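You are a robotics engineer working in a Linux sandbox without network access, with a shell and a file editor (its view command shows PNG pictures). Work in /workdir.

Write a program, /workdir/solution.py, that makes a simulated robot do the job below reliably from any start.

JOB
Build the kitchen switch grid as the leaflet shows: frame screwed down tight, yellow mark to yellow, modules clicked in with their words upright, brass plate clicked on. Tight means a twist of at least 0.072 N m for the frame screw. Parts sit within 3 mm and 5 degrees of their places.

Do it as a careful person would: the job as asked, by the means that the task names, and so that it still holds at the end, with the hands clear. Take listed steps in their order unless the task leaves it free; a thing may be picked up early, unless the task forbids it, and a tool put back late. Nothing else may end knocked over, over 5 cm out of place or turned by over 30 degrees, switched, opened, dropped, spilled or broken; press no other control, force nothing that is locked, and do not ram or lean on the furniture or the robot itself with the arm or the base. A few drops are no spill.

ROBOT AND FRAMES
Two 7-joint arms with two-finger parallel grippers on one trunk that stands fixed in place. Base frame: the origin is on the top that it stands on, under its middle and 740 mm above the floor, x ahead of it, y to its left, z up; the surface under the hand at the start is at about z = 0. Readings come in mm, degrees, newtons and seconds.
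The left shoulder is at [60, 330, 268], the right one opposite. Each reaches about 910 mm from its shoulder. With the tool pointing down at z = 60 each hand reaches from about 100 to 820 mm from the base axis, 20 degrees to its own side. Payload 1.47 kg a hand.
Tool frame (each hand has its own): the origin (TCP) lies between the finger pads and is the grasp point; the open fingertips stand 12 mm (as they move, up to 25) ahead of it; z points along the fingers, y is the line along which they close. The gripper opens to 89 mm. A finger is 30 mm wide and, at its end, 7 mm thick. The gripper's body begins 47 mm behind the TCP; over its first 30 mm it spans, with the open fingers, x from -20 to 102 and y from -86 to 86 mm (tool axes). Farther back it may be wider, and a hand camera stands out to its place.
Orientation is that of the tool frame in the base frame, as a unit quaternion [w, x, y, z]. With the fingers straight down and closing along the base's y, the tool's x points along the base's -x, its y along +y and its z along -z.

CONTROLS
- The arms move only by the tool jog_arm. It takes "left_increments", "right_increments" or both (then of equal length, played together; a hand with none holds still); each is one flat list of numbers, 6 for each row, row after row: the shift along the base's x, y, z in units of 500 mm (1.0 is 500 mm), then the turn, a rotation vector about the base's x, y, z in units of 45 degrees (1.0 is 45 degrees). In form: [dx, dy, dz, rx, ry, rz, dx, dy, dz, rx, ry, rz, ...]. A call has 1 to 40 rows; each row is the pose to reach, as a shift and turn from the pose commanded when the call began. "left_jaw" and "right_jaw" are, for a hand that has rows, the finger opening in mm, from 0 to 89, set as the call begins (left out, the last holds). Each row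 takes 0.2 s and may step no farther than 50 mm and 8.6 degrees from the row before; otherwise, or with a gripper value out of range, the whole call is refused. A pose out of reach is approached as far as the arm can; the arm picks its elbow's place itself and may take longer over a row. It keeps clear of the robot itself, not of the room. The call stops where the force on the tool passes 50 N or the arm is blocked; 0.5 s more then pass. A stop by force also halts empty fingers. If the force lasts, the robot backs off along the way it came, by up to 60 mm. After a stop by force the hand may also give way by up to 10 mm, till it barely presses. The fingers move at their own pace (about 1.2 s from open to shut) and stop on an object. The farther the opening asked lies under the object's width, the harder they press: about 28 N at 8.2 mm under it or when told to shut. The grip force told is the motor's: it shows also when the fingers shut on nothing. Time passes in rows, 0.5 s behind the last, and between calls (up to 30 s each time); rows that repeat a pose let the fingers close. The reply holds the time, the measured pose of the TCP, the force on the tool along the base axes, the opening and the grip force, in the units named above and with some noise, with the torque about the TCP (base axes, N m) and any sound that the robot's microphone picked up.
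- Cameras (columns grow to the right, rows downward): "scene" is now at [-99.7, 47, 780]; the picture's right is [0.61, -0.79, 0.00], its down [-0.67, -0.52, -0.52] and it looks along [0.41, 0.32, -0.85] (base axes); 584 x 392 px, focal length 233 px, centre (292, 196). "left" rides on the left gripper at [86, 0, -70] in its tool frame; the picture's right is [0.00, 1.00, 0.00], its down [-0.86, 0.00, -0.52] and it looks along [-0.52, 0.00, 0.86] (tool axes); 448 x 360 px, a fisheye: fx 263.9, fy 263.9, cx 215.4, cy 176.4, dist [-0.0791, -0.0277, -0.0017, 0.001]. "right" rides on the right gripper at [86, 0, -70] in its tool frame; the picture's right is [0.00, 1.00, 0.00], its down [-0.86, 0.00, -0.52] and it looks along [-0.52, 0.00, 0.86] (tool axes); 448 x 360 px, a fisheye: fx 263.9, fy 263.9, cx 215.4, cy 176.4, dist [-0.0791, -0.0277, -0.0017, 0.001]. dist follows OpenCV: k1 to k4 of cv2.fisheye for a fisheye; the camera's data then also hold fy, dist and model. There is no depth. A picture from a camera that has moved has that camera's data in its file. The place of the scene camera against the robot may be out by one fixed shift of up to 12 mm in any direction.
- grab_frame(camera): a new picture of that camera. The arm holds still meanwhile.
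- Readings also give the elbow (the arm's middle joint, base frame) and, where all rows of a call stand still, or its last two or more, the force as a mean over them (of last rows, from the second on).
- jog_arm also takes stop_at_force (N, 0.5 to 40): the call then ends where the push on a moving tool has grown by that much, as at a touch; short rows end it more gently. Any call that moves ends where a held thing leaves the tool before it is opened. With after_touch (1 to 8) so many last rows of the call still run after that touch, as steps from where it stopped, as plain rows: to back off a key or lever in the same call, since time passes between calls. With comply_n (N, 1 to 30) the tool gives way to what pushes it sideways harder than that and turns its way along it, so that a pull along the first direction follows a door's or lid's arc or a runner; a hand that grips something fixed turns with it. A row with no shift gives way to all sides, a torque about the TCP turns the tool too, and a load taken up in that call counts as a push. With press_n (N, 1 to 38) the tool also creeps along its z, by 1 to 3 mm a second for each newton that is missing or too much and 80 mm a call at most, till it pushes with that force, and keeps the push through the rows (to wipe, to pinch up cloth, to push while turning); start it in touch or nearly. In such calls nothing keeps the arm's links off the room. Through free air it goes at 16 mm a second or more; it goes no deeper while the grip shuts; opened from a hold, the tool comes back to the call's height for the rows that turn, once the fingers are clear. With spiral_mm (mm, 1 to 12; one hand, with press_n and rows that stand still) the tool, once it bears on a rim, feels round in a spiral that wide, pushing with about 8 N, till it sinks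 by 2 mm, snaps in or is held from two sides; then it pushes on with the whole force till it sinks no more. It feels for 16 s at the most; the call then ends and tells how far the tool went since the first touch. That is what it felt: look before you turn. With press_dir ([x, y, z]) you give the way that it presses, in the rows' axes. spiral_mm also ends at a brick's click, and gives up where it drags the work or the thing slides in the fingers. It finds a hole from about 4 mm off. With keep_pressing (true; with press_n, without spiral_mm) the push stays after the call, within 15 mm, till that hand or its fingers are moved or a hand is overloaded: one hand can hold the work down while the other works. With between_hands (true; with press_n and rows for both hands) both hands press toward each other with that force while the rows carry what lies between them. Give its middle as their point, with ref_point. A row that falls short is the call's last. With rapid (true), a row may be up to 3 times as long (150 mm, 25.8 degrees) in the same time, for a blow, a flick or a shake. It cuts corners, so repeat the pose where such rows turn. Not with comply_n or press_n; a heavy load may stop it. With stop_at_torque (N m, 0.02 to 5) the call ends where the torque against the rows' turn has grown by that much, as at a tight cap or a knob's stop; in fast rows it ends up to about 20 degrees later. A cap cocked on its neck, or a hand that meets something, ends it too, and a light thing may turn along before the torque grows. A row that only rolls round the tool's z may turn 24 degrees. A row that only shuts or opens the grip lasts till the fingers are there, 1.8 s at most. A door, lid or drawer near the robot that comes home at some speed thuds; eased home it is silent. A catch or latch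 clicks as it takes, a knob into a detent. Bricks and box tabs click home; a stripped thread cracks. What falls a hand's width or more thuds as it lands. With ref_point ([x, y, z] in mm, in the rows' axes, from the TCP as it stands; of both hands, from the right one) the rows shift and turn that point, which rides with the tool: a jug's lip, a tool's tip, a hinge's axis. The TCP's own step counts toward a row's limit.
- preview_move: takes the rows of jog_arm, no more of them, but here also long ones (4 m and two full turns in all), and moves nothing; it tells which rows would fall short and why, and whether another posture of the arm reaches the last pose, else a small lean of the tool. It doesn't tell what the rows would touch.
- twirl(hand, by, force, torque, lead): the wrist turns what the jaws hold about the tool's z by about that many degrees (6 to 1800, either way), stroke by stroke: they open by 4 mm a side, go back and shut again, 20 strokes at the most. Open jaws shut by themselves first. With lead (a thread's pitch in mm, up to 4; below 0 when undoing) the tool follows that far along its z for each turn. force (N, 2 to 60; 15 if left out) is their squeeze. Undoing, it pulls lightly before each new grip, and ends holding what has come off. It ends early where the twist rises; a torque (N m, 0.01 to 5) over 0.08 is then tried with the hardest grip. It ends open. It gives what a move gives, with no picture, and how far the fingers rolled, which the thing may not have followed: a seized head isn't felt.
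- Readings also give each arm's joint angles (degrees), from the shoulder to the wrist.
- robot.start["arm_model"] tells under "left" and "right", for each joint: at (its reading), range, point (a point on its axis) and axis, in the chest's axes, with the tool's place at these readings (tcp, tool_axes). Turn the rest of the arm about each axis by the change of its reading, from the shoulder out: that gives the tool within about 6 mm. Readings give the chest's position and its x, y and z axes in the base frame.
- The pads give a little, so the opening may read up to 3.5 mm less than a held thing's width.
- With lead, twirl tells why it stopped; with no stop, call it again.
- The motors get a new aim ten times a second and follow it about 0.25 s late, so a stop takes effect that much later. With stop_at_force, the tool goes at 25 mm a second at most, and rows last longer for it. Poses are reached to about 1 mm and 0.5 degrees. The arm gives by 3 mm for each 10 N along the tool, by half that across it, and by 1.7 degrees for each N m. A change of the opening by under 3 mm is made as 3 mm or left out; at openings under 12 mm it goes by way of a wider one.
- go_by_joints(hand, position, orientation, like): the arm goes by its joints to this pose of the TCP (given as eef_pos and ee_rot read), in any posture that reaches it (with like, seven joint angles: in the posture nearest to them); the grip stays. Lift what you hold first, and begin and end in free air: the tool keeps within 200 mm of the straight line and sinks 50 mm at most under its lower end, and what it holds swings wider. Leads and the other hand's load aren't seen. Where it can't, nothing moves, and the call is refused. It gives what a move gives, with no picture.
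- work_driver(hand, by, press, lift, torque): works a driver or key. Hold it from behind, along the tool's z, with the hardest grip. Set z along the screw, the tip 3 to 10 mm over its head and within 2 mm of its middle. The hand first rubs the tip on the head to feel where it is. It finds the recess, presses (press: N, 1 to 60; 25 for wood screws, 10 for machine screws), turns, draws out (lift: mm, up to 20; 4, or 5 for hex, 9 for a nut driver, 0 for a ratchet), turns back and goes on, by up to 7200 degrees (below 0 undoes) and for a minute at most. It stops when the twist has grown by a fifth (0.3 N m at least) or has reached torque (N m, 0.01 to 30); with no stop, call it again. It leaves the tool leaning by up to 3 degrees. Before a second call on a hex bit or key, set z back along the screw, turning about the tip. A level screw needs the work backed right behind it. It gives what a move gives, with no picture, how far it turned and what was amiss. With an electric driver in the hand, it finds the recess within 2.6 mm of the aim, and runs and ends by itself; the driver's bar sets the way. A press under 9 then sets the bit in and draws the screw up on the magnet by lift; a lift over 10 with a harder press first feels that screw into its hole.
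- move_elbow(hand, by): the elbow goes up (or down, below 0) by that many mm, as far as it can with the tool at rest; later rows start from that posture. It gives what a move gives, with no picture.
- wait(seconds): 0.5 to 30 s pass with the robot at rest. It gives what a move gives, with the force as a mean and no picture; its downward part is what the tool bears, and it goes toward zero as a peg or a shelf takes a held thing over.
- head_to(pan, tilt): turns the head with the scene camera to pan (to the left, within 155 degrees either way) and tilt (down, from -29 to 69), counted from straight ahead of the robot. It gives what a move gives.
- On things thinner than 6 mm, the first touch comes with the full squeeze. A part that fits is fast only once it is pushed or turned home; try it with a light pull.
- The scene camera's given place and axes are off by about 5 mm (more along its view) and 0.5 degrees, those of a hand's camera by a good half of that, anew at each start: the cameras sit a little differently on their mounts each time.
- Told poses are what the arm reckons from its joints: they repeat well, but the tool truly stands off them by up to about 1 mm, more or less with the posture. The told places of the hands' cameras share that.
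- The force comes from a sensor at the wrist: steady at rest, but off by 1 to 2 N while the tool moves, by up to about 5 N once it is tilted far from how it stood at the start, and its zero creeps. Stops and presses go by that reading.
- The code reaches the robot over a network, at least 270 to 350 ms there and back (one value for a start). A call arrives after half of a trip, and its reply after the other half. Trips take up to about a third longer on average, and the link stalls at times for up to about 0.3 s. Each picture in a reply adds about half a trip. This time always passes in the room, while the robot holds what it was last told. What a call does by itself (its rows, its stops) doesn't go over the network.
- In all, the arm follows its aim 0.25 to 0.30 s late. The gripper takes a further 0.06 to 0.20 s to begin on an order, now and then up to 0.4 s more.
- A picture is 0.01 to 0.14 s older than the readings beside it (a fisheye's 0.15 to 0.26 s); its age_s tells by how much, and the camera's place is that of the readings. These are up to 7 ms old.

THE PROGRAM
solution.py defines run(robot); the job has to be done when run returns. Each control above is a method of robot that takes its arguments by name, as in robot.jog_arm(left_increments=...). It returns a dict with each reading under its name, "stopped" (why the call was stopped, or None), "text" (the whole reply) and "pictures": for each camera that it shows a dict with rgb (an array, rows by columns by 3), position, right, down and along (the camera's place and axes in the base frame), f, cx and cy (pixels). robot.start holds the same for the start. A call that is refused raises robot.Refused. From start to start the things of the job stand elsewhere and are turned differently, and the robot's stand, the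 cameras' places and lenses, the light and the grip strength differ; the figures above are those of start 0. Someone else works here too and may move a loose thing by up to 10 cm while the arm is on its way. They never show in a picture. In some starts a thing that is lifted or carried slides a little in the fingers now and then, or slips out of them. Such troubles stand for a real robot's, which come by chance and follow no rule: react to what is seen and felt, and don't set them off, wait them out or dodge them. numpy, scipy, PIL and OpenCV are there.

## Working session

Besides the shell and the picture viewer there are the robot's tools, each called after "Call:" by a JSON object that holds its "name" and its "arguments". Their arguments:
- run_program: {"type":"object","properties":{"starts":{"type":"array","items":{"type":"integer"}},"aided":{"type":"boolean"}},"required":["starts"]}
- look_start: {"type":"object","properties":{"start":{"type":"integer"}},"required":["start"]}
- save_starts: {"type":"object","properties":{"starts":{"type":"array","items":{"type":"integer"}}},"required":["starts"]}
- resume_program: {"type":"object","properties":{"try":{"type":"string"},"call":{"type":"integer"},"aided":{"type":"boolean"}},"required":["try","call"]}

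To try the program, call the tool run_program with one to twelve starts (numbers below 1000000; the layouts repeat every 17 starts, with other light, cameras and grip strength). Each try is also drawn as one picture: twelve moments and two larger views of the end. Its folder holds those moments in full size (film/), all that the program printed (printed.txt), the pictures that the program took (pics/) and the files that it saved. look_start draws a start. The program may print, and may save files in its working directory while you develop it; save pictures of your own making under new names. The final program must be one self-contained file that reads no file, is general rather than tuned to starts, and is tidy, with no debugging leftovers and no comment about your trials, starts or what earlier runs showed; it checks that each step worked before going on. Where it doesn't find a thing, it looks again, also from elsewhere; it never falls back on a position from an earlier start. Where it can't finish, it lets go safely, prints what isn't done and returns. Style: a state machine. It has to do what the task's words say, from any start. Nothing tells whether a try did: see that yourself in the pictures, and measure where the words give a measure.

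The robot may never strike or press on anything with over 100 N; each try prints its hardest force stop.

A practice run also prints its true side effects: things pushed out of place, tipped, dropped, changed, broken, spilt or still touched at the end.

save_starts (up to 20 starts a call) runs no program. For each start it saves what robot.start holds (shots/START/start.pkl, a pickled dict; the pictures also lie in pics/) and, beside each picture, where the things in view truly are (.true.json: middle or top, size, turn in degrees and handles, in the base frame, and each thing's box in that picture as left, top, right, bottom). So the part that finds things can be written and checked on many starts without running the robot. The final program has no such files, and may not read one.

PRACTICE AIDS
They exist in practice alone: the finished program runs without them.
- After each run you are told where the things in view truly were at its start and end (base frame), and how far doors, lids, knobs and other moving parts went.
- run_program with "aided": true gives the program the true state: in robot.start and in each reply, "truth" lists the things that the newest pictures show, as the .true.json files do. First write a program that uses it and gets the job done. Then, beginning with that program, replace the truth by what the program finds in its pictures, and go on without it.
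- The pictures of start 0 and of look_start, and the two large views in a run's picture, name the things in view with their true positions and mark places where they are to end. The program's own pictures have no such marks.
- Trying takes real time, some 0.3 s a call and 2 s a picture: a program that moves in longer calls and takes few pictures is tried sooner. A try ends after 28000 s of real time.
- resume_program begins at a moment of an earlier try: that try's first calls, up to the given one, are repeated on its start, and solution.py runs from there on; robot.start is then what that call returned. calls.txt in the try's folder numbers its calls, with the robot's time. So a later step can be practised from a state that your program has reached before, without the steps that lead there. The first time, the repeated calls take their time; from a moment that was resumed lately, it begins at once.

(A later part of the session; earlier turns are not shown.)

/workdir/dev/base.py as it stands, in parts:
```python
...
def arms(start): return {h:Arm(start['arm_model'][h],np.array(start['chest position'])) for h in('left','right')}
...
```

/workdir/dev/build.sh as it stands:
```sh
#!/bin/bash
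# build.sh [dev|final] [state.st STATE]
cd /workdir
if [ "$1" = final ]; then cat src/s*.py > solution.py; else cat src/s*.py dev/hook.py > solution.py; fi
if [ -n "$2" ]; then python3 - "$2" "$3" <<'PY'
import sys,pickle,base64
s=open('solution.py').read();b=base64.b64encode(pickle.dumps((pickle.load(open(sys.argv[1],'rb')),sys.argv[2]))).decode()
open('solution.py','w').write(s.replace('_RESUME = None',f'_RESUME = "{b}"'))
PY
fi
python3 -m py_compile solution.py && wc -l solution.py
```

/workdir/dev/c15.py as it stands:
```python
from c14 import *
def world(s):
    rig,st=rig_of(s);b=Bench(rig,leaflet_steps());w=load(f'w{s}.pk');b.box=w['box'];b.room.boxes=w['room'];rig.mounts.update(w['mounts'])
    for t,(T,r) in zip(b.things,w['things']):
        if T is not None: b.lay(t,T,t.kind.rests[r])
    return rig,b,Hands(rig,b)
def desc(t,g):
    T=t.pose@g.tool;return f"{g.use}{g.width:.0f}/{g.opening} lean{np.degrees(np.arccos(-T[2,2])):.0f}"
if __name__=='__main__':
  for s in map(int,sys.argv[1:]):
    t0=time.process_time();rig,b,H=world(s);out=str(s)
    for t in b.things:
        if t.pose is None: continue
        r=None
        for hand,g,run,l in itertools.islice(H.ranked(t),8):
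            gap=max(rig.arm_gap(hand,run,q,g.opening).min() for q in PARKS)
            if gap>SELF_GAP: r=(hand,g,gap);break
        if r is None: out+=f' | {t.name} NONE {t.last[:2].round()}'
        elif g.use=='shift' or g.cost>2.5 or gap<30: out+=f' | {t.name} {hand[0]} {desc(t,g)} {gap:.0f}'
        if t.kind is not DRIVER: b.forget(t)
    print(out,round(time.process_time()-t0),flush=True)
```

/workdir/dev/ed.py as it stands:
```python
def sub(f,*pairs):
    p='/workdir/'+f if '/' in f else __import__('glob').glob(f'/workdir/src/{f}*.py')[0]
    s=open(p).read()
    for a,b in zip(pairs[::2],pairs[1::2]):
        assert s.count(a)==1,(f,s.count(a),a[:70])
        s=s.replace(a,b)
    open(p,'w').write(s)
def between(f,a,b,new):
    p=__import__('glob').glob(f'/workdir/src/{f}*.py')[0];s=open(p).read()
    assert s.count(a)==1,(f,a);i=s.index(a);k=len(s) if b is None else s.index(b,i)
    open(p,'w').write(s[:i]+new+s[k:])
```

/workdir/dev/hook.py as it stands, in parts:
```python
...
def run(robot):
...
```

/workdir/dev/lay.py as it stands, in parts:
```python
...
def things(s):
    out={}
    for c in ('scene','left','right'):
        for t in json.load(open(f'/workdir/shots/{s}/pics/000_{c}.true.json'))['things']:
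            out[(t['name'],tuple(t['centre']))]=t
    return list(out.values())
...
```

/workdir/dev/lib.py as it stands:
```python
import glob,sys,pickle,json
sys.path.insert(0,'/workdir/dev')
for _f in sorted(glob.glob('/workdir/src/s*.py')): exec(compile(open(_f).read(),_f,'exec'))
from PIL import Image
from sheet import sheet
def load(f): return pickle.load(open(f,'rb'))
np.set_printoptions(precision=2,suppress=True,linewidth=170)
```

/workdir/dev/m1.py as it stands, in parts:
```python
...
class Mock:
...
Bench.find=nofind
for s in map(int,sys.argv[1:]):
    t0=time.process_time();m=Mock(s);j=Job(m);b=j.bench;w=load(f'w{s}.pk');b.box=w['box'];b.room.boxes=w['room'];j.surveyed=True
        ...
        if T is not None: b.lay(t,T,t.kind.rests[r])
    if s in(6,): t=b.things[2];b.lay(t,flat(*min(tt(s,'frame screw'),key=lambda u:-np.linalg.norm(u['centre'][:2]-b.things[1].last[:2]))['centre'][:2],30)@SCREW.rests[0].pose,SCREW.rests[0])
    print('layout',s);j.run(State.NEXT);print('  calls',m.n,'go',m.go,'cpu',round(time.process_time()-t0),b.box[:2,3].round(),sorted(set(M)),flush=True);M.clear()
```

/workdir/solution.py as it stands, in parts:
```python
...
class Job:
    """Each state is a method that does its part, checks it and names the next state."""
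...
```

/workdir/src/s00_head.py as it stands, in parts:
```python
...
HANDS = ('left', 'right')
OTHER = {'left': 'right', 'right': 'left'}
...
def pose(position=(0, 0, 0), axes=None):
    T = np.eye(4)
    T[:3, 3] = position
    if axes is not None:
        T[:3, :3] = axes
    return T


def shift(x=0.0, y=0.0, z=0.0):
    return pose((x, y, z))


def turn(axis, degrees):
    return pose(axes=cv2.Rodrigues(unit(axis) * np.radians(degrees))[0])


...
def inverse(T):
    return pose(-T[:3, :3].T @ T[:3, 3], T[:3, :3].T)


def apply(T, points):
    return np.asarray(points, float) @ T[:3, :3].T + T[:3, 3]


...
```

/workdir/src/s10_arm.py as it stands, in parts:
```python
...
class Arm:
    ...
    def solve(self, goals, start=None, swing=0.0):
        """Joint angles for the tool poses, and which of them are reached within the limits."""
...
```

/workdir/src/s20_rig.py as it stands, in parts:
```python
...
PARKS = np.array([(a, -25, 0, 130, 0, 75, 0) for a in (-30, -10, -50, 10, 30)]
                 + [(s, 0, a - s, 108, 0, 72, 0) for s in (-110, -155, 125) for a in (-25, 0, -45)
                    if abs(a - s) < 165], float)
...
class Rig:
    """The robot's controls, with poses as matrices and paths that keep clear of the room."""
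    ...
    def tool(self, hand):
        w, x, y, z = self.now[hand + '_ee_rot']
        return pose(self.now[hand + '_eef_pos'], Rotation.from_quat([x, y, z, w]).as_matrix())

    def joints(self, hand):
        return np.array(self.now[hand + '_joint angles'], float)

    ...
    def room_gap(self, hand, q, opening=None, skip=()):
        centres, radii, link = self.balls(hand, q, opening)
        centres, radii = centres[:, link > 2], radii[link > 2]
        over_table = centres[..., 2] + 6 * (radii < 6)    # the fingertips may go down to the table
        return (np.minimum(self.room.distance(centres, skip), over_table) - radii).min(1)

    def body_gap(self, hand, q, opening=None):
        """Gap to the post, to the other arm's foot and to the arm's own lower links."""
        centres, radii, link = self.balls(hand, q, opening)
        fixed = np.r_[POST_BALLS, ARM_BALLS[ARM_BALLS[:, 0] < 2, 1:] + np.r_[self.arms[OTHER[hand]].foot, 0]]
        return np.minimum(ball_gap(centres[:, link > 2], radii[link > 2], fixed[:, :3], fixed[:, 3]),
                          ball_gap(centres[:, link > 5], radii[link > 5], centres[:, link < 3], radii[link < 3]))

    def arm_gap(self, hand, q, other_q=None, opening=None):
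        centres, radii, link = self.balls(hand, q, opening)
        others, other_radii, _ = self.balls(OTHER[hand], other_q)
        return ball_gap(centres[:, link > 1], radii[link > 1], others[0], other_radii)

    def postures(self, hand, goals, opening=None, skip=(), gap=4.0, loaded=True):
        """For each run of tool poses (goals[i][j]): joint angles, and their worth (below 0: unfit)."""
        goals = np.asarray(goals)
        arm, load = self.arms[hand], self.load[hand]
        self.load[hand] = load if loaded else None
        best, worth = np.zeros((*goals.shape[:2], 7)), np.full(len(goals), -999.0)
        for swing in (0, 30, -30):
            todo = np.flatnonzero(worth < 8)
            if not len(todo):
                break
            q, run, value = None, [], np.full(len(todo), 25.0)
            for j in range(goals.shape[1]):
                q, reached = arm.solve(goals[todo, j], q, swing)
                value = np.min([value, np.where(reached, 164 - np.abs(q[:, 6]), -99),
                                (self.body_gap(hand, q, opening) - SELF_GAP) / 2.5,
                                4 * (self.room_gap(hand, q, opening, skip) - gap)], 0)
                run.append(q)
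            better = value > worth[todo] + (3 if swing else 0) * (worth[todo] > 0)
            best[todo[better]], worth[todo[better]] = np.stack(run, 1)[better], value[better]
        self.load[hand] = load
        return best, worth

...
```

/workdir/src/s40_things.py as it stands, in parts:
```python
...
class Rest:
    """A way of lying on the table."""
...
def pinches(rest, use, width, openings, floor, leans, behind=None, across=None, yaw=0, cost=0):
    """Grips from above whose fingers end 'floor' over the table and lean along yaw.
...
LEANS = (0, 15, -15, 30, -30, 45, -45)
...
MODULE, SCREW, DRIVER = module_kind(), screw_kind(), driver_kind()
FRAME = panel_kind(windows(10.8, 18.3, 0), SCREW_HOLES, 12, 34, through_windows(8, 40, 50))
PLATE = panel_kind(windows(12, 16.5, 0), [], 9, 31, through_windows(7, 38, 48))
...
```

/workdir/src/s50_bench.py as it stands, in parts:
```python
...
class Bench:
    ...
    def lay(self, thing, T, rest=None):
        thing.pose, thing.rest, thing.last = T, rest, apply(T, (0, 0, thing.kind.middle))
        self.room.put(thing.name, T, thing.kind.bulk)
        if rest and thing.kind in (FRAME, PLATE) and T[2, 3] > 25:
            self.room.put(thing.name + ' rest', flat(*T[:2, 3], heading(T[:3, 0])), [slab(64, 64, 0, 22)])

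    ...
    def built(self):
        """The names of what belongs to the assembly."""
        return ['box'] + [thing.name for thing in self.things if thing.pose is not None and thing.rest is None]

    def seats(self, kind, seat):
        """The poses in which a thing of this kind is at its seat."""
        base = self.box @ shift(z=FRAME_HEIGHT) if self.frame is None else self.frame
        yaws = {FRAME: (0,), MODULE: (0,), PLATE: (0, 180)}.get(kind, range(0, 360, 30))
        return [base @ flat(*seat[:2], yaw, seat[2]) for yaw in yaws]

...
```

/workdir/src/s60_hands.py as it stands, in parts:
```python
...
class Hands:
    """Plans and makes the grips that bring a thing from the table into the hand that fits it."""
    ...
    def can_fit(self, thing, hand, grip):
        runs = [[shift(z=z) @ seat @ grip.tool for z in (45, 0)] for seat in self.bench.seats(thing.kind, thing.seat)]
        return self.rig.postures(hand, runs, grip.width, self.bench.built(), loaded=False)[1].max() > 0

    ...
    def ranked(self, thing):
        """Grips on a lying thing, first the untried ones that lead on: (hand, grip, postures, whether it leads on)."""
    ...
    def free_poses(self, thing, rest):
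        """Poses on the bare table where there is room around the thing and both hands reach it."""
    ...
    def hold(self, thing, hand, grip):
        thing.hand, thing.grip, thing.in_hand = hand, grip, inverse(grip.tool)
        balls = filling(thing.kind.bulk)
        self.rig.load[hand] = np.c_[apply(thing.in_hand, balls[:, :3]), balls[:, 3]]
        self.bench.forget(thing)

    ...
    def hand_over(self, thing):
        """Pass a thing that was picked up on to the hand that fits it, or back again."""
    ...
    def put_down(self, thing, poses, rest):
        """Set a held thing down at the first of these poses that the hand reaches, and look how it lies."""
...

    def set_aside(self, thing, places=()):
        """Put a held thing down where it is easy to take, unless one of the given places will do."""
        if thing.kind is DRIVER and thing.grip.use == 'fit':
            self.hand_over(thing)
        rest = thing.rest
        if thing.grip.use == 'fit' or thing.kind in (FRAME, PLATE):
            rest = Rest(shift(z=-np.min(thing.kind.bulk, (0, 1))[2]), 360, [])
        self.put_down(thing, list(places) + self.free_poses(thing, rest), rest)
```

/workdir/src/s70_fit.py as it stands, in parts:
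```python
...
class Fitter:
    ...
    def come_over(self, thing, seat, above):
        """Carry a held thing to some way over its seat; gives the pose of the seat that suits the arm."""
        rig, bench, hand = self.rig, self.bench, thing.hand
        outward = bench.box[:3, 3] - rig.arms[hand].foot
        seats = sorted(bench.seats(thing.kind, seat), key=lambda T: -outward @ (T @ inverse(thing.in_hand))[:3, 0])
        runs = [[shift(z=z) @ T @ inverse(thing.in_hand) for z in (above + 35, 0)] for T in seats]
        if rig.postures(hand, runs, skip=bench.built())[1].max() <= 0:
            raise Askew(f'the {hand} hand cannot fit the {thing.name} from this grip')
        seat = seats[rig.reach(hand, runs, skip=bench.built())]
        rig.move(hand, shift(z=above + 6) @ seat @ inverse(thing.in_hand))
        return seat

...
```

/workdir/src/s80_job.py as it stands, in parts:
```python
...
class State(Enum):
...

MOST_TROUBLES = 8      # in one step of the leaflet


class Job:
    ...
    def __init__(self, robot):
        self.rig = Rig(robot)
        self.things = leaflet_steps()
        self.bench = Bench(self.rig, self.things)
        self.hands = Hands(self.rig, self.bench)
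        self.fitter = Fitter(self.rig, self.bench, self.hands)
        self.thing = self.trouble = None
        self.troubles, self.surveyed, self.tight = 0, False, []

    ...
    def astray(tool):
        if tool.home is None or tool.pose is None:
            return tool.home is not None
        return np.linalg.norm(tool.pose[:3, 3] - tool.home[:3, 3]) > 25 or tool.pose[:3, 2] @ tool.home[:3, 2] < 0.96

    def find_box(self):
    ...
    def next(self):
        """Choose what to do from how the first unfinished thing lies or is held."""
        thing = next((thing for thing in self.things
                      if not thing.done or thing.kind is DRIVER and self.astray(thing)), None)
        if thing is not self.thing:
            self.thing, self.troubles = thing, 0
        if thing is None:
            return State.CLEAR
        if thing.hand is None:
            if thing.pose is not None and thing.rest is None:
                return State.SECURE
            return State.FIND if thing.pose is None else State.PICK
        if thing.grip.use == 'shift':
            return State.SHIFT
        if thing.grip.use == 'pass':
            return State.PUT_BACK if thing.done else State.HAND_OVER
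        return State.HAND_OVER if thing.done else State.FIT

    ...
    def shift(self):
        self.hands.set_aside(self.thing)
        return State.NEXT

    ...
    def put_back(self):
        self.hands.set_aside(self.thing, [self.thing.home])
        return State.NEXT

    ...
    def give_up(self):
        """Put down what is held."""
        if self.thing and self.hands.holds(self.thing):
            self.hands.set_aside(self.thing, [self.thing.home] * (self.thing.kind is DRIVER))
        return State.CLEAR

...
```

View /workdir/dev/a.png

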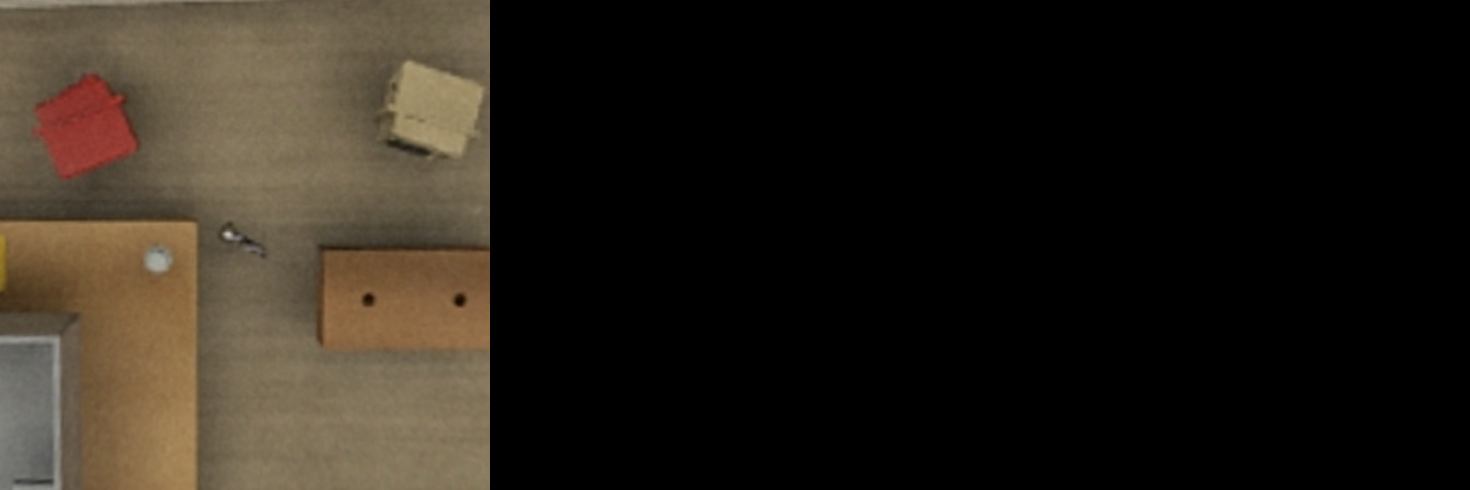

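```bash
cd /workdir/dev; cat > t2.py <<'E'
import sys
sys.argv=['x']
from m1 import *
_hv=Hands.hover;N=[0]
def hv(self,t):
    r=_hv(self,t);print(t.name,r[0],desc(t,r[1]),r[2],t.last.round(),flush=True);N[0]+=1
    if N[0]>14:
        for h in HANDS:
            print(h,[ (g.use, self.can_fit(t,h,g)) for g in t.kind.holds])
            for g in t.kind.holds:
                runs = [[shift(z=z) @ seat @ g.tool for z in (45, 0)] for seat in self.bench.seats(t.kind, t.seat)]
                q,w=self.rig.postures(h, runs, g.width, self.bench.built(), loaded=False);print(q.round(),w)
        sys.exit()
    return r
Hands.hover=hv
s=8
m=Mock(s);j=Job(m);b=j.bench;w=load(f'w{s}.pk');b.box=w['box'];b.room.boxes=w['room'];j.surveyed=True
for t,(T,r) in zip(b.things,w['things']):
    if T is not None: b.lay(t,T,t.kind.rests[r])
print(b.box.round(2))
j.run(State.NEXT)
E
timeout 200 python3 t2.py
```

```text
[[ -1.     0.     0.   550.65]
 [ -0.    -1.     0.   -40.11]
 [  0.     0.     1.    -0.14]
 [  0.     0.     0.     1.  ]]
frame left fit40/50 lean10 True [771.  68.  34.]
left screw left pass4/16 lean0 True [320.  63.   4.]
right screw right pass4/16 lean0 True [304. -48.   4.]
screwdriver left pass32/55 lean0 True [145.  57.  15.]
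screwdriver left pass32/55 lean0 True [201.  32.  15.]
screwdriver left pass32/55 lean0 True [201.  32.  15.]
screwdriver left pass32/55 lean0 True [201.  32.  15.]
screwdriver left pass32/55 lean0 True [201.  32.  15.]
screwdriver left pass32/55 lean0 True [201.  32.  15.]
screwdriver left pass32/55 lean0 True [201.  32.  15.]
screwdriver left pass32/55 lean0 True [201.  32.  15.]
screwdriver left pass32/55 lean0 True [201.  32.  15.]
screwdriver left pass32/55 lean0 True [201.  32.  15.]
screwdriver left pass32/55 lean0 True [201.  32.  15.]
screwdriver left pass32/55 lean0 True [201.  32.  15.]
left [('fit', np.True_), ('fit', np.True_)]
[[[  37.   29.    0.   68.   -0.   83.   37.]
  [  37.   29.    0.   76.   -0.   75.   37.]]

 [[  37.   29.    0.   68.   -0.   83.   67.]
  [  37.   29.    0.   76.   -0.   75.   67.]]

 [[  37.   29.    0.   68.   -0.   83.   97.]
  [  37.   29.    0.   76.   -0.   75.   97.]]

 [[  37.   29.    0.   68.   -0.   83.  127.]
  [  37.   29.    0.   76.   -0.   75.  127.]]

 [[  57.   32.  -30.   68.   15.   84.  149.]
  [  58.   32.  -30.   75.   16.   77.  148.]]

 [[  18.   32.   30.   68.  -15.   84. -165.]
  [  16.   32.   30.   75.  -16.   77. -164.]]

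 [[  37.   29.    0.   68.   -0.   83. -143.]
  [  37.   29.    0.   76.   -0.   75. -143.]]

 [[  37.   29.    0.   68.   -0.   83. -113.]
  [  37.   29.    0.   76.   -0.   75. -113.]]

 [[  37.   29.    0.   68.   -0.   83.  -83.]
  [  37.   29.    0.   76.   -0.   75.  -83.]]

 [[  37.   29.    0.   68.   -0.   83.  -53.]
  [  37.   29.    0.   76.   -0.   75.  -53.]]

 [[  37.   29.    0.   68.   -0.   83.  -23.]
  [  37.   29.    0.   76.   -0.   75.  -23.]]

 [[  37.   29.    0.   68.   -0.   83.    7.]
  [  37.   29.    0.   76.   -0.   75.    7.]]] [25.   25.   25.   25.   15.15 -0.77 21.04 25.   25.   25.   25.   25.  ]
[[[  37.   29.    0.   68.   -0.   83. -143.]
  [  37.   29.    0.   76.   -0.   75. -143.]]

 [[  37.   29.    0.   68.   -0.   83. -113.]
  [  37.   29.    0.   76.   -0.   75. -113.]]

 [[  37.   29.    0.   68.   -0.   83.  -83.]
  [  37.   29.    0.   76.   -0.   75.  -83.]]

 [[  37.   29.    0.   68.   -0.   83.  -53.]
  [  37.   29.    0.   76.   -0.   75.  -53.]]

 [[  37.   29.    0.   68.   -0.   83.  -23.]
  [  37.   29.    0.   76.   -0.   75.  -23.]]

 [[  37.   29.    0.   68.   -0.   83.    7.]
  [  37.   29.    0.   76.   -0.   75.    7.]]

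 [[  37.   29.    0.   68.   -0.   83.   37.]
  [  37.   29.    0.   76.   -0.   75.   37.]]

 [[  37.   29.    0.   68.   -0.   83.   67.]
  [  37.   29.    0.   76.   -0.   75.   67.]]

 [[  37.   29.    0.   68.   -0.   83.   97.]
  [  37.   29.    0.   76.   -0.   75.   97.]]

 [[  37.   29.    0.   68.   -0.   83.  127.]
  [  37.   29.    0.   76.   -0.   75.  127.]]

 [[  57.   32.  -30.   68.   15.   84.  149.]
  [  58.   32.  -30.   75.   16.   77.  148.]]

 [[  18.   32.   30.   68.  -15.   84. -165.]
  [  16.   32.   30.   75.  -16.   77. -164.]]] [21.04 25.   25.   25.   25.   25.   25.   25.   25.   25.   15.15 -0.77]
right [('fit', np.True_), ('fit', np.True_)]
[[[  31.   18.    0.   84.   -0.   78.   31.]
  [  31.   19.    0.   90.   -0.   71.   31.]]

 [[  31.   18.    0.   84.   -0.   78.    1.]
  [  31.   19.    0.   90.   -0.   71.    1.]]

 [[  31.   18.    0.   84.   -0.   78.  -29.]
  [  31.   19.    0.   90.   -0.   71.  -29.]]

 [[  31.   18.    0.   84.   -0.   78.  -59.]
  [  31.   19.    0.   90.   -0.   71.  -59.]]

 [[  31.   18.    0.   84.   -0.   78.  -89.]
  [  31.   19.    0.   90.   -0.   71.  -89.]]

 [[  31.   18.    0.   84.   -0.   78. -119.]
  [  31.   19.    0.   90.   -0.   71. -119.]]

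 [[  31.   18.    0.   84.   -0.   78. -149.]
  [  31.   19.    0.   90.   -0.   71. -149.]]

 [[  31.   18.    0.   84.   -0.   78. -179.]
  [  31.   19.    0.   90.   -0.   71. -179.]]

 [[  31.   18.    0.   84.   -0.   78.  151.]
  [  31.   19.    0.   90.   -0.   71.  151.]]

 [[  31.   18.    0.   84.   -0.   78.  121.]
  [  31.   19.    0.   90.   -0.   71.  121.]]

 [[  31.   18.    0.   84.   -0.   78.   91.]
  [  31.   19.    0.   90.   -0.   71.   91.]]

 [[  31.   18.    0.   84.   -0.   78.   61.]
  [  31.   19.    0.   90.   -0.   71.   61.]]] [ 25.    25.    25.    25.    25.    25.    14.57 -99.    13.43  25.    25.    25.  ]
[[[  31.   18.    0.   84.   -0.   78. -149.]
  [  31.   19.    0.   90.   -0.   71. -149.]]

 [[  31.   18.    0.   84.   -0.   78. -179.]
  [  31.   19.    0.   90.   -0.   71. -179.]]

 [[  31.   18.    0.   84.   -0.   78.  151.]
  [  31.   19.    0.   90.   -0.   71.  151.]]

 [[  31.   18.    0.   84.   -0.   78.  121.]
  [  31.   19.    0.   90.   -0.   71.  121.]]

 [[  31.   18.    0.   84.   -0.   78.   91.]
  [  31.   19.    0.   90.   -0.   71.   91.]]

 [[  31.   18.    0.   84.   -0.   78.   61.]
  [  31.   19.    0.   90.   -0.   71.   61.]]

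 [[  31.   18.    0.   84.   -0.   78.   31.]
  [  31.   19.    0.   90.   -0.   71.   31.]]

 [[  31.   18.    0.   84.   -0.   78.    1.]
  [  31.   19.    0.   90.   -0.   71.    1.]]

 [[  31.   18.    0.   84.   -0.   78.  -29.]
  [  31.   19.    0.   90.   -0.   71.  -29.]]

 [[  31.   18.    0.   84.   -0.   78.  -59.]
  [  31.   19.    0.   90.   -0.   71.  -59.]]

 [[  31.   18.    0.   84.   -0.   78.  -89.]
  [  31.   19.    0.   90.   -0.   71.  -89.]]

 [[  31.   18.    0.   84.   -0.   78. -119.]
  [  31.   19.    0.   90.   -0.   71. -119.]]] [ 14.57 -99.    13.43  25.    25.    25.    25.    25.    25.    25.    25.    25.  ]
```

```bash
cd /workdir/dev; cat > t2.py <<'E'
import sys
sys.argv=['x']
from m1 import *
s=8
m=Mock(s);j=Job(m);b=j.bench;w=load(f'w{s}.pk');b.box=w['box'];b.room.boxes=w['room'];j.surveyed=True
for t,(T,r) in zip(b.things,w['things']):
    if T is not None: b.lay(t,T,t.kind.rests[r])
t=b.things[3];H=j.hands;rig=j.rig
h,g,run,l=next(H.ranked(t));home=t.pose;print(home.round(2),run.round())
H.hold(t,h,g)
T=home@g.tool
for G in (shift(z=25) @ T @ shift(z=-45), shift(z=15) @ T):
    q,ok=rig.arms[h].solve([G],run[0]);print(ok,q.round(),rig.body_gap(h,q,55),rig.room_gap(h,q,55))
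E
timeout 200 python3 t2.py; cat ed.py
```

```text
[[  0.02  -0.95   0.32  95.05]
 [  0.07   0.32   0.94 -90.5 ]
 [ -1.     0.     0.07   3.34]
 [  0.     0.     0.     1.  ]] [[ 75. -20.   0. 160.  -0.  40. -33.]
 [ 75. -10.   0. 162.  -0.  28. -33.]
 [ 75.  -4.   0. 162.  -0.  22. -33.]]
[ True] [[ 75. -19.   0. 160.  -0.  39. -33.]] [32.09] [65.63]
[ True] [[ 75.  -7.   0. 162.  -0.  25. -33.]] [20.9] [10.63]
def sub(f,*pairs):
    p='/workdir/'+f if '/' in f else __import__('glob').glob(f'/workdir/src/{f}*.py')[0]
    s=open(p).read()
    for a,b in zip(pairs[::2],pairs[1::2]):
        assert s.count(a)==1,(f,s.count(a),a[:70])
        s=s.replace(a,b)
    open(p,'w').write(s)
def between(f,a,b,new):
    p=__import__('glob').glob(f'/workdir/src/{f}*.py')[0];s=open(p).read()
    assert s.count(a)==1,(f,a);i=s.index(a);k=len(s) if b is None else s.index(b,i)
    open(p,'w').write(s[:i]+new+s[k:])
```

```bash
cd /workdir/dev; cat >> t2.py <<'E'
run2=[shift(z=25) @ T @ shift(z=-45), shift(z=15) @ T]
q,w=rig.postures(h,[run2],55,(),gap=1.0);print(q.round(),w)
print([round(rig.arm_gap(h,q[0],p,55).min()) for p in PARKS])
print([round(rig.arm_gap(h,run,p,55).min()) for p in PARKS])
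rig.load[h]=None
print([round(rig.arm_gap(h,run,p,55).min()) for p in PARKS])
E
timeout 200 python3 t2.py | tail -5
```

```text
[[[ 75. -19.   0. 160.  -0.  39. -33.]
  [ 75.  -7.   0. 162.  -0.  25. -33.]]] [4.36]
[173, 168, 187, 173, 172, 192, 192, 192, 192, 192, 192, 192, 192]
[171, 166, 186, 171, 171, 192, 192, 192, 192, 192, 192, 192, 192]
[171, 166, 186, 171, 171, 215, 215, 215, 215, 215, 215, 215, 215]
```

```bash
cd /workdir/dev; cat > t2.py <<'E'
import sys
sys.argv=['x']
from m1 import *
_tr=Rig.travel
def tr(self,h,run,*a,**k):
    try: return _tr(self,h,run,*a,**k)
    except Trouble as e: print('travel',e,np.round(run),self.joints(h).round(),self.joints(OTHER[h]).round());raise
Rig.travel=tr
_pd=Hands.put_down
def pd(self,t,poses,rest):
    rig=self.rig;T=poses[0]@inverse(t.in_hand)
    print(rig.postures(t.hand,[[shift(z=25) @ T @ shift(z=-45), shift(z=15) @ T]],55,(),gap=1.0))
    _pd(self,t,poses,rest);print(t.pose[:3,3]);sys.exit()
Hands.put_down=pd
s=8
m=Mock(s);j=Job(m);b=j.bench;w=load(f'w{s}.pk');b.box=w['box'];b.room.boxes=w['room'];j.surveyed=True
for t,(T,r) in zip(b.things,w['things']):
    if T is not None: b.lay(t,T,t.kind.rests[r])
j.run(State.NEXT)
E
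timeout 200 python3 t2.py
```

```text
(array([[[ 75.41, -18.76,   0.  , 159.97,  -0.01,  38.78, -33.36],
        [ 75.41,  -7.48,   0.  , 162.16,  -0.01,  25.32, -33.35]]]), array([4.36]))
[ 90.65 -78.11   3.3 ]
```

```bash
cd /workdir/dev; python3 - <<'E'
from ed import *
sub('s40',"""    grips = pinches(side, 'pass', 4, (16,), 0.3, (0, -15), behind=(-6.5, 9)) \\
        + pinches(side, 'shift', 8.8, (20,), 0.3, LEANS, across=(1, 4.5)) \\
        + pinches(side, 'shift', 24, (36,), 0.3, LEANS, across=(-8, 3), yaw=90)
""","""    grips = pinches(side, 'pass', 4, (16, 12), 0.3, (0, -15), behind=(-6.5, 9)) \\
        + pinches(side, 'shift', 4, (12,), 0.3, LEANS[:3], behind=(-14, 3), cost=5) \\
        + pinches(side, 'shift', 24, (36,), 0.3, LEANS, across=(-8, 3), yaw=90)
    for x, yaw in ((1, 0), (12, 0), (-4, 35), (-4, -35)):
        grips += pinches(side, 'shift', 8.8, (20 + abs(yaw) / 5,), 0.3, LEANS[:5], across=(x, 4.5), yaw=yaw, cost=abs(yaw) / 3)
""")
sub('s60',"for z in (45, 0)] for seat","for z in (80, 0)] for seat")
between('s60',"    def set_aside(self, thing, places=()):",None,'''    def put_back(self, tool):
        """Lay a tool down where it was found, or a little beside that."""
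        offsets = [(0, 0)] + [15 * turn(Z, yaw)[:2, 0] for yaw in range(0, 360, 45)]
        self.put_down(tool, [shift(*offset) @ tool.home for offset in offsets], tool.rest)

    def set_aside(self, thing):
        """Put a held thing down where it is easy to take."""
        rest = thing.rest
        if thing.kind is DRIVER:
            if thing.grip.use == 'fit':
                self.hand_over(thing)
        elif thing.grip.use == 'fit' or thing.kind in (FRAME, PLATE):
            rest = Rest(shift(z=-np.min(thing.kind.bulk, (0, 1))[2]), 360, [])
        self.put_down(thing, self.free_poses(thing, rest), rest)
''')
sub('s80',"MOST_TROUBLES = 8      # in one step of the leaflet\n","MOST_TROUBLES, MOST_TURNS = 8, 45      # in one step of the leaflet\n",
"self.troubles, self.surveyed, self.tight = 0, False, []","self.troubles, self.turns, self.surveyed, self.tight = 0, 0, False, []",
"""            self.thing, self.troubles = thing, 0
        if thing is None:
            return State.CLEAR
""","""            self.thing, self.troubles, self.turns = thing, 0, 0
        self.turns += 1
        if thing is None:
            return State.CLEAR
        if self.turns > MOST_TURNS:
            return State.GIVE_UP
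""",
"        self.hands.set_aside(self.thing, [self.thing.home])\n","        self.hands.put_back(self.thing)\n",
"            self.hands.set_aside(self.thing, [self.thing.home] * (self.thing.kind is DRIVER))\n","            self.hands.set_aside(self.thing)\n",
"""        return np.linalg.norm(tool.pose[:3, 3] - tool.home[:3, 3]) > 25 or tool.pose[:3, 2] @ tool.home[:3, 2] < 0.96
""","""        return np.linalg.norm(tool.last - apply(tool.home, (0, 0, tool.kind.middle))) > 30 \\
            or tool.pose[:3, 2] @ tool.home[:3, 2] < np.cos(np.radians(15))
""")
sub('dev/m1.py',"for s in map(int,sys.argv[1:]):","for s in map(int,sys.argv[1:]):  #","    if s in(6,):","    if s in():")
E
(timeout 500 python3 m1.py 0 1 2 3 4 5 6 7 > m1a.txt 2>&1 &) ; timeout 500 python3 m1.py 8 9 10 11 12 13 14 15 16 > m1b.txt 2>&1; sleep 5; cat m1a.txt m1b.txt | cut -c1-200
```

```text
layout 0
   no side view fridge switch
   jog unreachable left [259.79 299.83  85.61] [-12. -51.  30. 178.  29.  52.  79.]
   jog unreachable left [259.78 268.83  85.61] [ 17. -44.   0. 178.   0.  46. 107.]
The switch grid is built.
  calls 293 go 82 cpu 43 [291. 300.] [(174, 13, 138), (190, -22, 142), (190, 22, 142), (206, -13, 138), (280, -21, 138), (280, -20, 136), (280, 21, 138), (300, -121, 188), (300, -79, 212)]
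layout 1
The switch grid is built.
  calls 300 go 89 cpu 23 [340.  50.] [(169, 18, 193), (171, 16, 210), (174, 13, 138), (190, -22, 142), (190, 22, 142), (206, -13, 138), (209, -16, 190)]
layout 2
The switch grid is built.
  calls 317 go 97 cpu 23 [340.   0.] [(174, 13, 138), (190, -22, 142), (190, -21, 188), (190, 21, 212), (190, 22, 142), (206, -13, 138), (209, -16, 140)]
layout 3
The switch grid is built.
  calls 304 go 93 cpu 22 [340. -50.] [(171, -16, 190), (174, 13, 138), (190, -22, 142), (190, 20, 136), (206, -13, 138), (209, 16, 210)]
layout 4
The switch grid is built.
  calls 297 go 86 cpu 22 [339. -50.] [(171, 16, 140), (190, -21, 188), (190, 21, 212), (206, -13, 138), (300, 75, 140), (300, 79, 138), (300, 80, 141), (300, 121, 138), (300, 122, 142)]
layout 5
The switch grid is built.
  calls 306 go 86 cpu 29 [340.  50.] [(174, 13, 138), (206, -13, 138), (300, -122, 142), (300, -121, 138), (300, -121, 188), (300, -120, 141), (300, -79, 138), (300, -79, 212)]
layout 6
The switch grid is built.
  calls 301 go 90 cpu 23 [340.  50.] [(174, 13, 138), (206, -13, 138), (300, -121, 188), (300, -79, 138), (300, -79, 212), (300, -78, 142)]
layout 7
The switch grid is built.
  calls 313 go 93 cpu 22 [340. -50.] [(174, 13, 138), (190, -22, 142), (190, -21, 188), (190, -18, 134), (190, 21, 212), (190, 22, 142), (206, -13, 138)]
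layout 8
The switch grid is built.
  calls 307 go 87 cpu 22 [551. -40.] [(280, -22, 142), (280, -21, 138), (280, -21, 212), (280, 21, 138), (280, 21, 188), (360, 22, 142)]
layout 9
The switch grid is built.
  calls 323 go 93 cpu 28 [340.  49.] [(174, 13, 138), (190, -20, 136), (190, 20, 136), (206, -13, 138), (300, -122, 142), (300, -121, 188), (300, -79, 138), (300, -79, 212), (300, -78, 142)]
layout 10
The switch grid is built.
  calls 298 go 87 cpu 23 [ 340. -150.] [(300, 78, 142), (300, 79, 138), (300, 79, 188), (300, 121, 138), (300, 121, 212), (300, 122, 142)]
layout 11
The switch grid is built.
  calls 310 go 90 cpu 25 [340.  50.] [(174, 13, 138), (190, -22, 142), (190, -21, 188), (190, 21, 212), (190, 22, 142), (206, -13, 138)]
layout 12
The switch grid is built.
  calls 326 go 97 cpu 25 [340. -51.] [(174, 13, 138), (206, -13, 138), (209, -16, 140), (300, 78, 142), (300, 79, 138), (300, 79, 248), (300, 121, 272)]
layout 13
The switch grid is built.
  calls 325 go 96 cpu 27 [339. -50.] [(174, 13, 138), (190, -22, 142), (190, -21, 188), (190, 20, 136), (190, 21, 212), (190, 22, 142), (206, -13, 138)]
layout 14
The switch grid is built.
  calls 291 go 80 cpu 21 [340. 150.] [(300, -122, 142), (300, -121, 138), (300, -121, 188), (300, -79, 138), (300, -79, 212), (300, -78, 142)]
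layout 15
The switch grid is built.
  calls 314 go 85 cpu 22 [339. 250.] [(240, -92, 142), (280, -21, 138), (300, -122, 142), (300, -121, 138), (300, -121, 188), (300, -79, 138), (300, -79, 212)]
layout 16
The switch grid is built.
  calls 298 go 87 cpu 22 [340. -50.] [(171, -16, 190), (171, 16, 140), (174, 13, 138), (190, -22, 142), (190, 22, 142), (206, -13, 138), (209, -16, 140), (209, 16, 210)]
```

```bash
cd /workdir/dev; python3 - <<'E'
from ed import *
sub('s60',"for z in (80, 0)] for seat","for z in (80, -12)] for seat")
E
timeout 200 python3 m1.py 0 15 | cut -c1-200; ./build.sh dev; du -sh ../runs; df -h /workdir | tail -1
```

```text
layout 0
   no side view fridge switch
   no side view middle fuse
   jog unreachable left [259.78 268.83  85.61] [ 17. -44.   0. 178.   0.  46. 107.]
The switch grid is built.
  calls 296 go 85 cpu 34 [291. 300.] [(174, 13, 138), (190, -22, 142), (190, 22, 142), (206, -13, 138), (280, -21, 138), (280, 18, 134), (280, 21, 138), (300, -121, 188), (300, -79, 212)]
layout 15
The switch grid is built.
  calls 314 go 85 cpu 23 [339. 250.] [(240, -92, 142), (280, -21, 138), (300, -122, 142), (300, -121, 138), (300, -121, 188), (300, -79, 138), (300, -79, 212)]
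1972 solution.py
825M	../runs
/dev/vda        252G  2.5G   79G   3% /
```

```bash
cd /workdir/dev; python3 - <<'E'
from ed import *
sub('s20',"value = np.min([value, np.where(reached, 164 - np.abs(q[:, 6]), -99),","value = np.min([value, np.where(reached, 164 - np.abs(q[:, 6]), -99), 2 * (arm.limits[3, 1] - 5 - q[:, 3]),")
sub('s70',"for z in (above + 35, 0)] for T in seats]","for z in (above + 35, -5)] for T in seats]")
E
(timeout 200 python3 m1.py 15 8 5 > m1a.txt 2>&1 &);timeout 200 python3 m1.py 0 14| cut -c1-200; sleep 25; cut -c1-200 m1a.txt; ./build.sh dev
```

```text
layout 0
   no side view neon
   no side view middle fuse
The switch grid is built.
  calls 297 go 86 cpu 33 [291. 300.] [(280, 18, 134), (280, 21, 138), (300, -121, 188), (300, -79, 212), (360, -22, 142), (360, -21, 138), (360, 21, 138), (360, 22, 142)]
layout 14
The switch grid is built.
  calls 293 go 82 cpu 23 [340. 150.] [(300, -122, 142), (300, -121, 138), (300, -121, 188), (300, -79, 138), (300, -79, 212), (300, -78, 142)]
layout 15
The switch grid is built.
  calls 314 go 85 cpu 23 [339. 250.] [(257, -84, 142), (280, -21, 138), (300, -122, 142), (300, -121, 138), (300, -121, 188), (300, -79, 138), (300, -79, 212)]
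layout 8
The switch grid is built.
  calls 307 go 87 cpu 22 [551. -40.] [(280, -22, 142), (280, -21, 138), (280, -21, 212), (280, 21, 138), (280, 21, 188), (360, 22, 142)]
layout 5
The switch grid is built.
  calls 308 go 88 cpu 24 [340.  50.] [(300, -122, 142), (300, -121, 138), (300, -121, 188), (300, -120, 141), (300, -79, 138), (300, -79, 212)]
1972 solution.py
```

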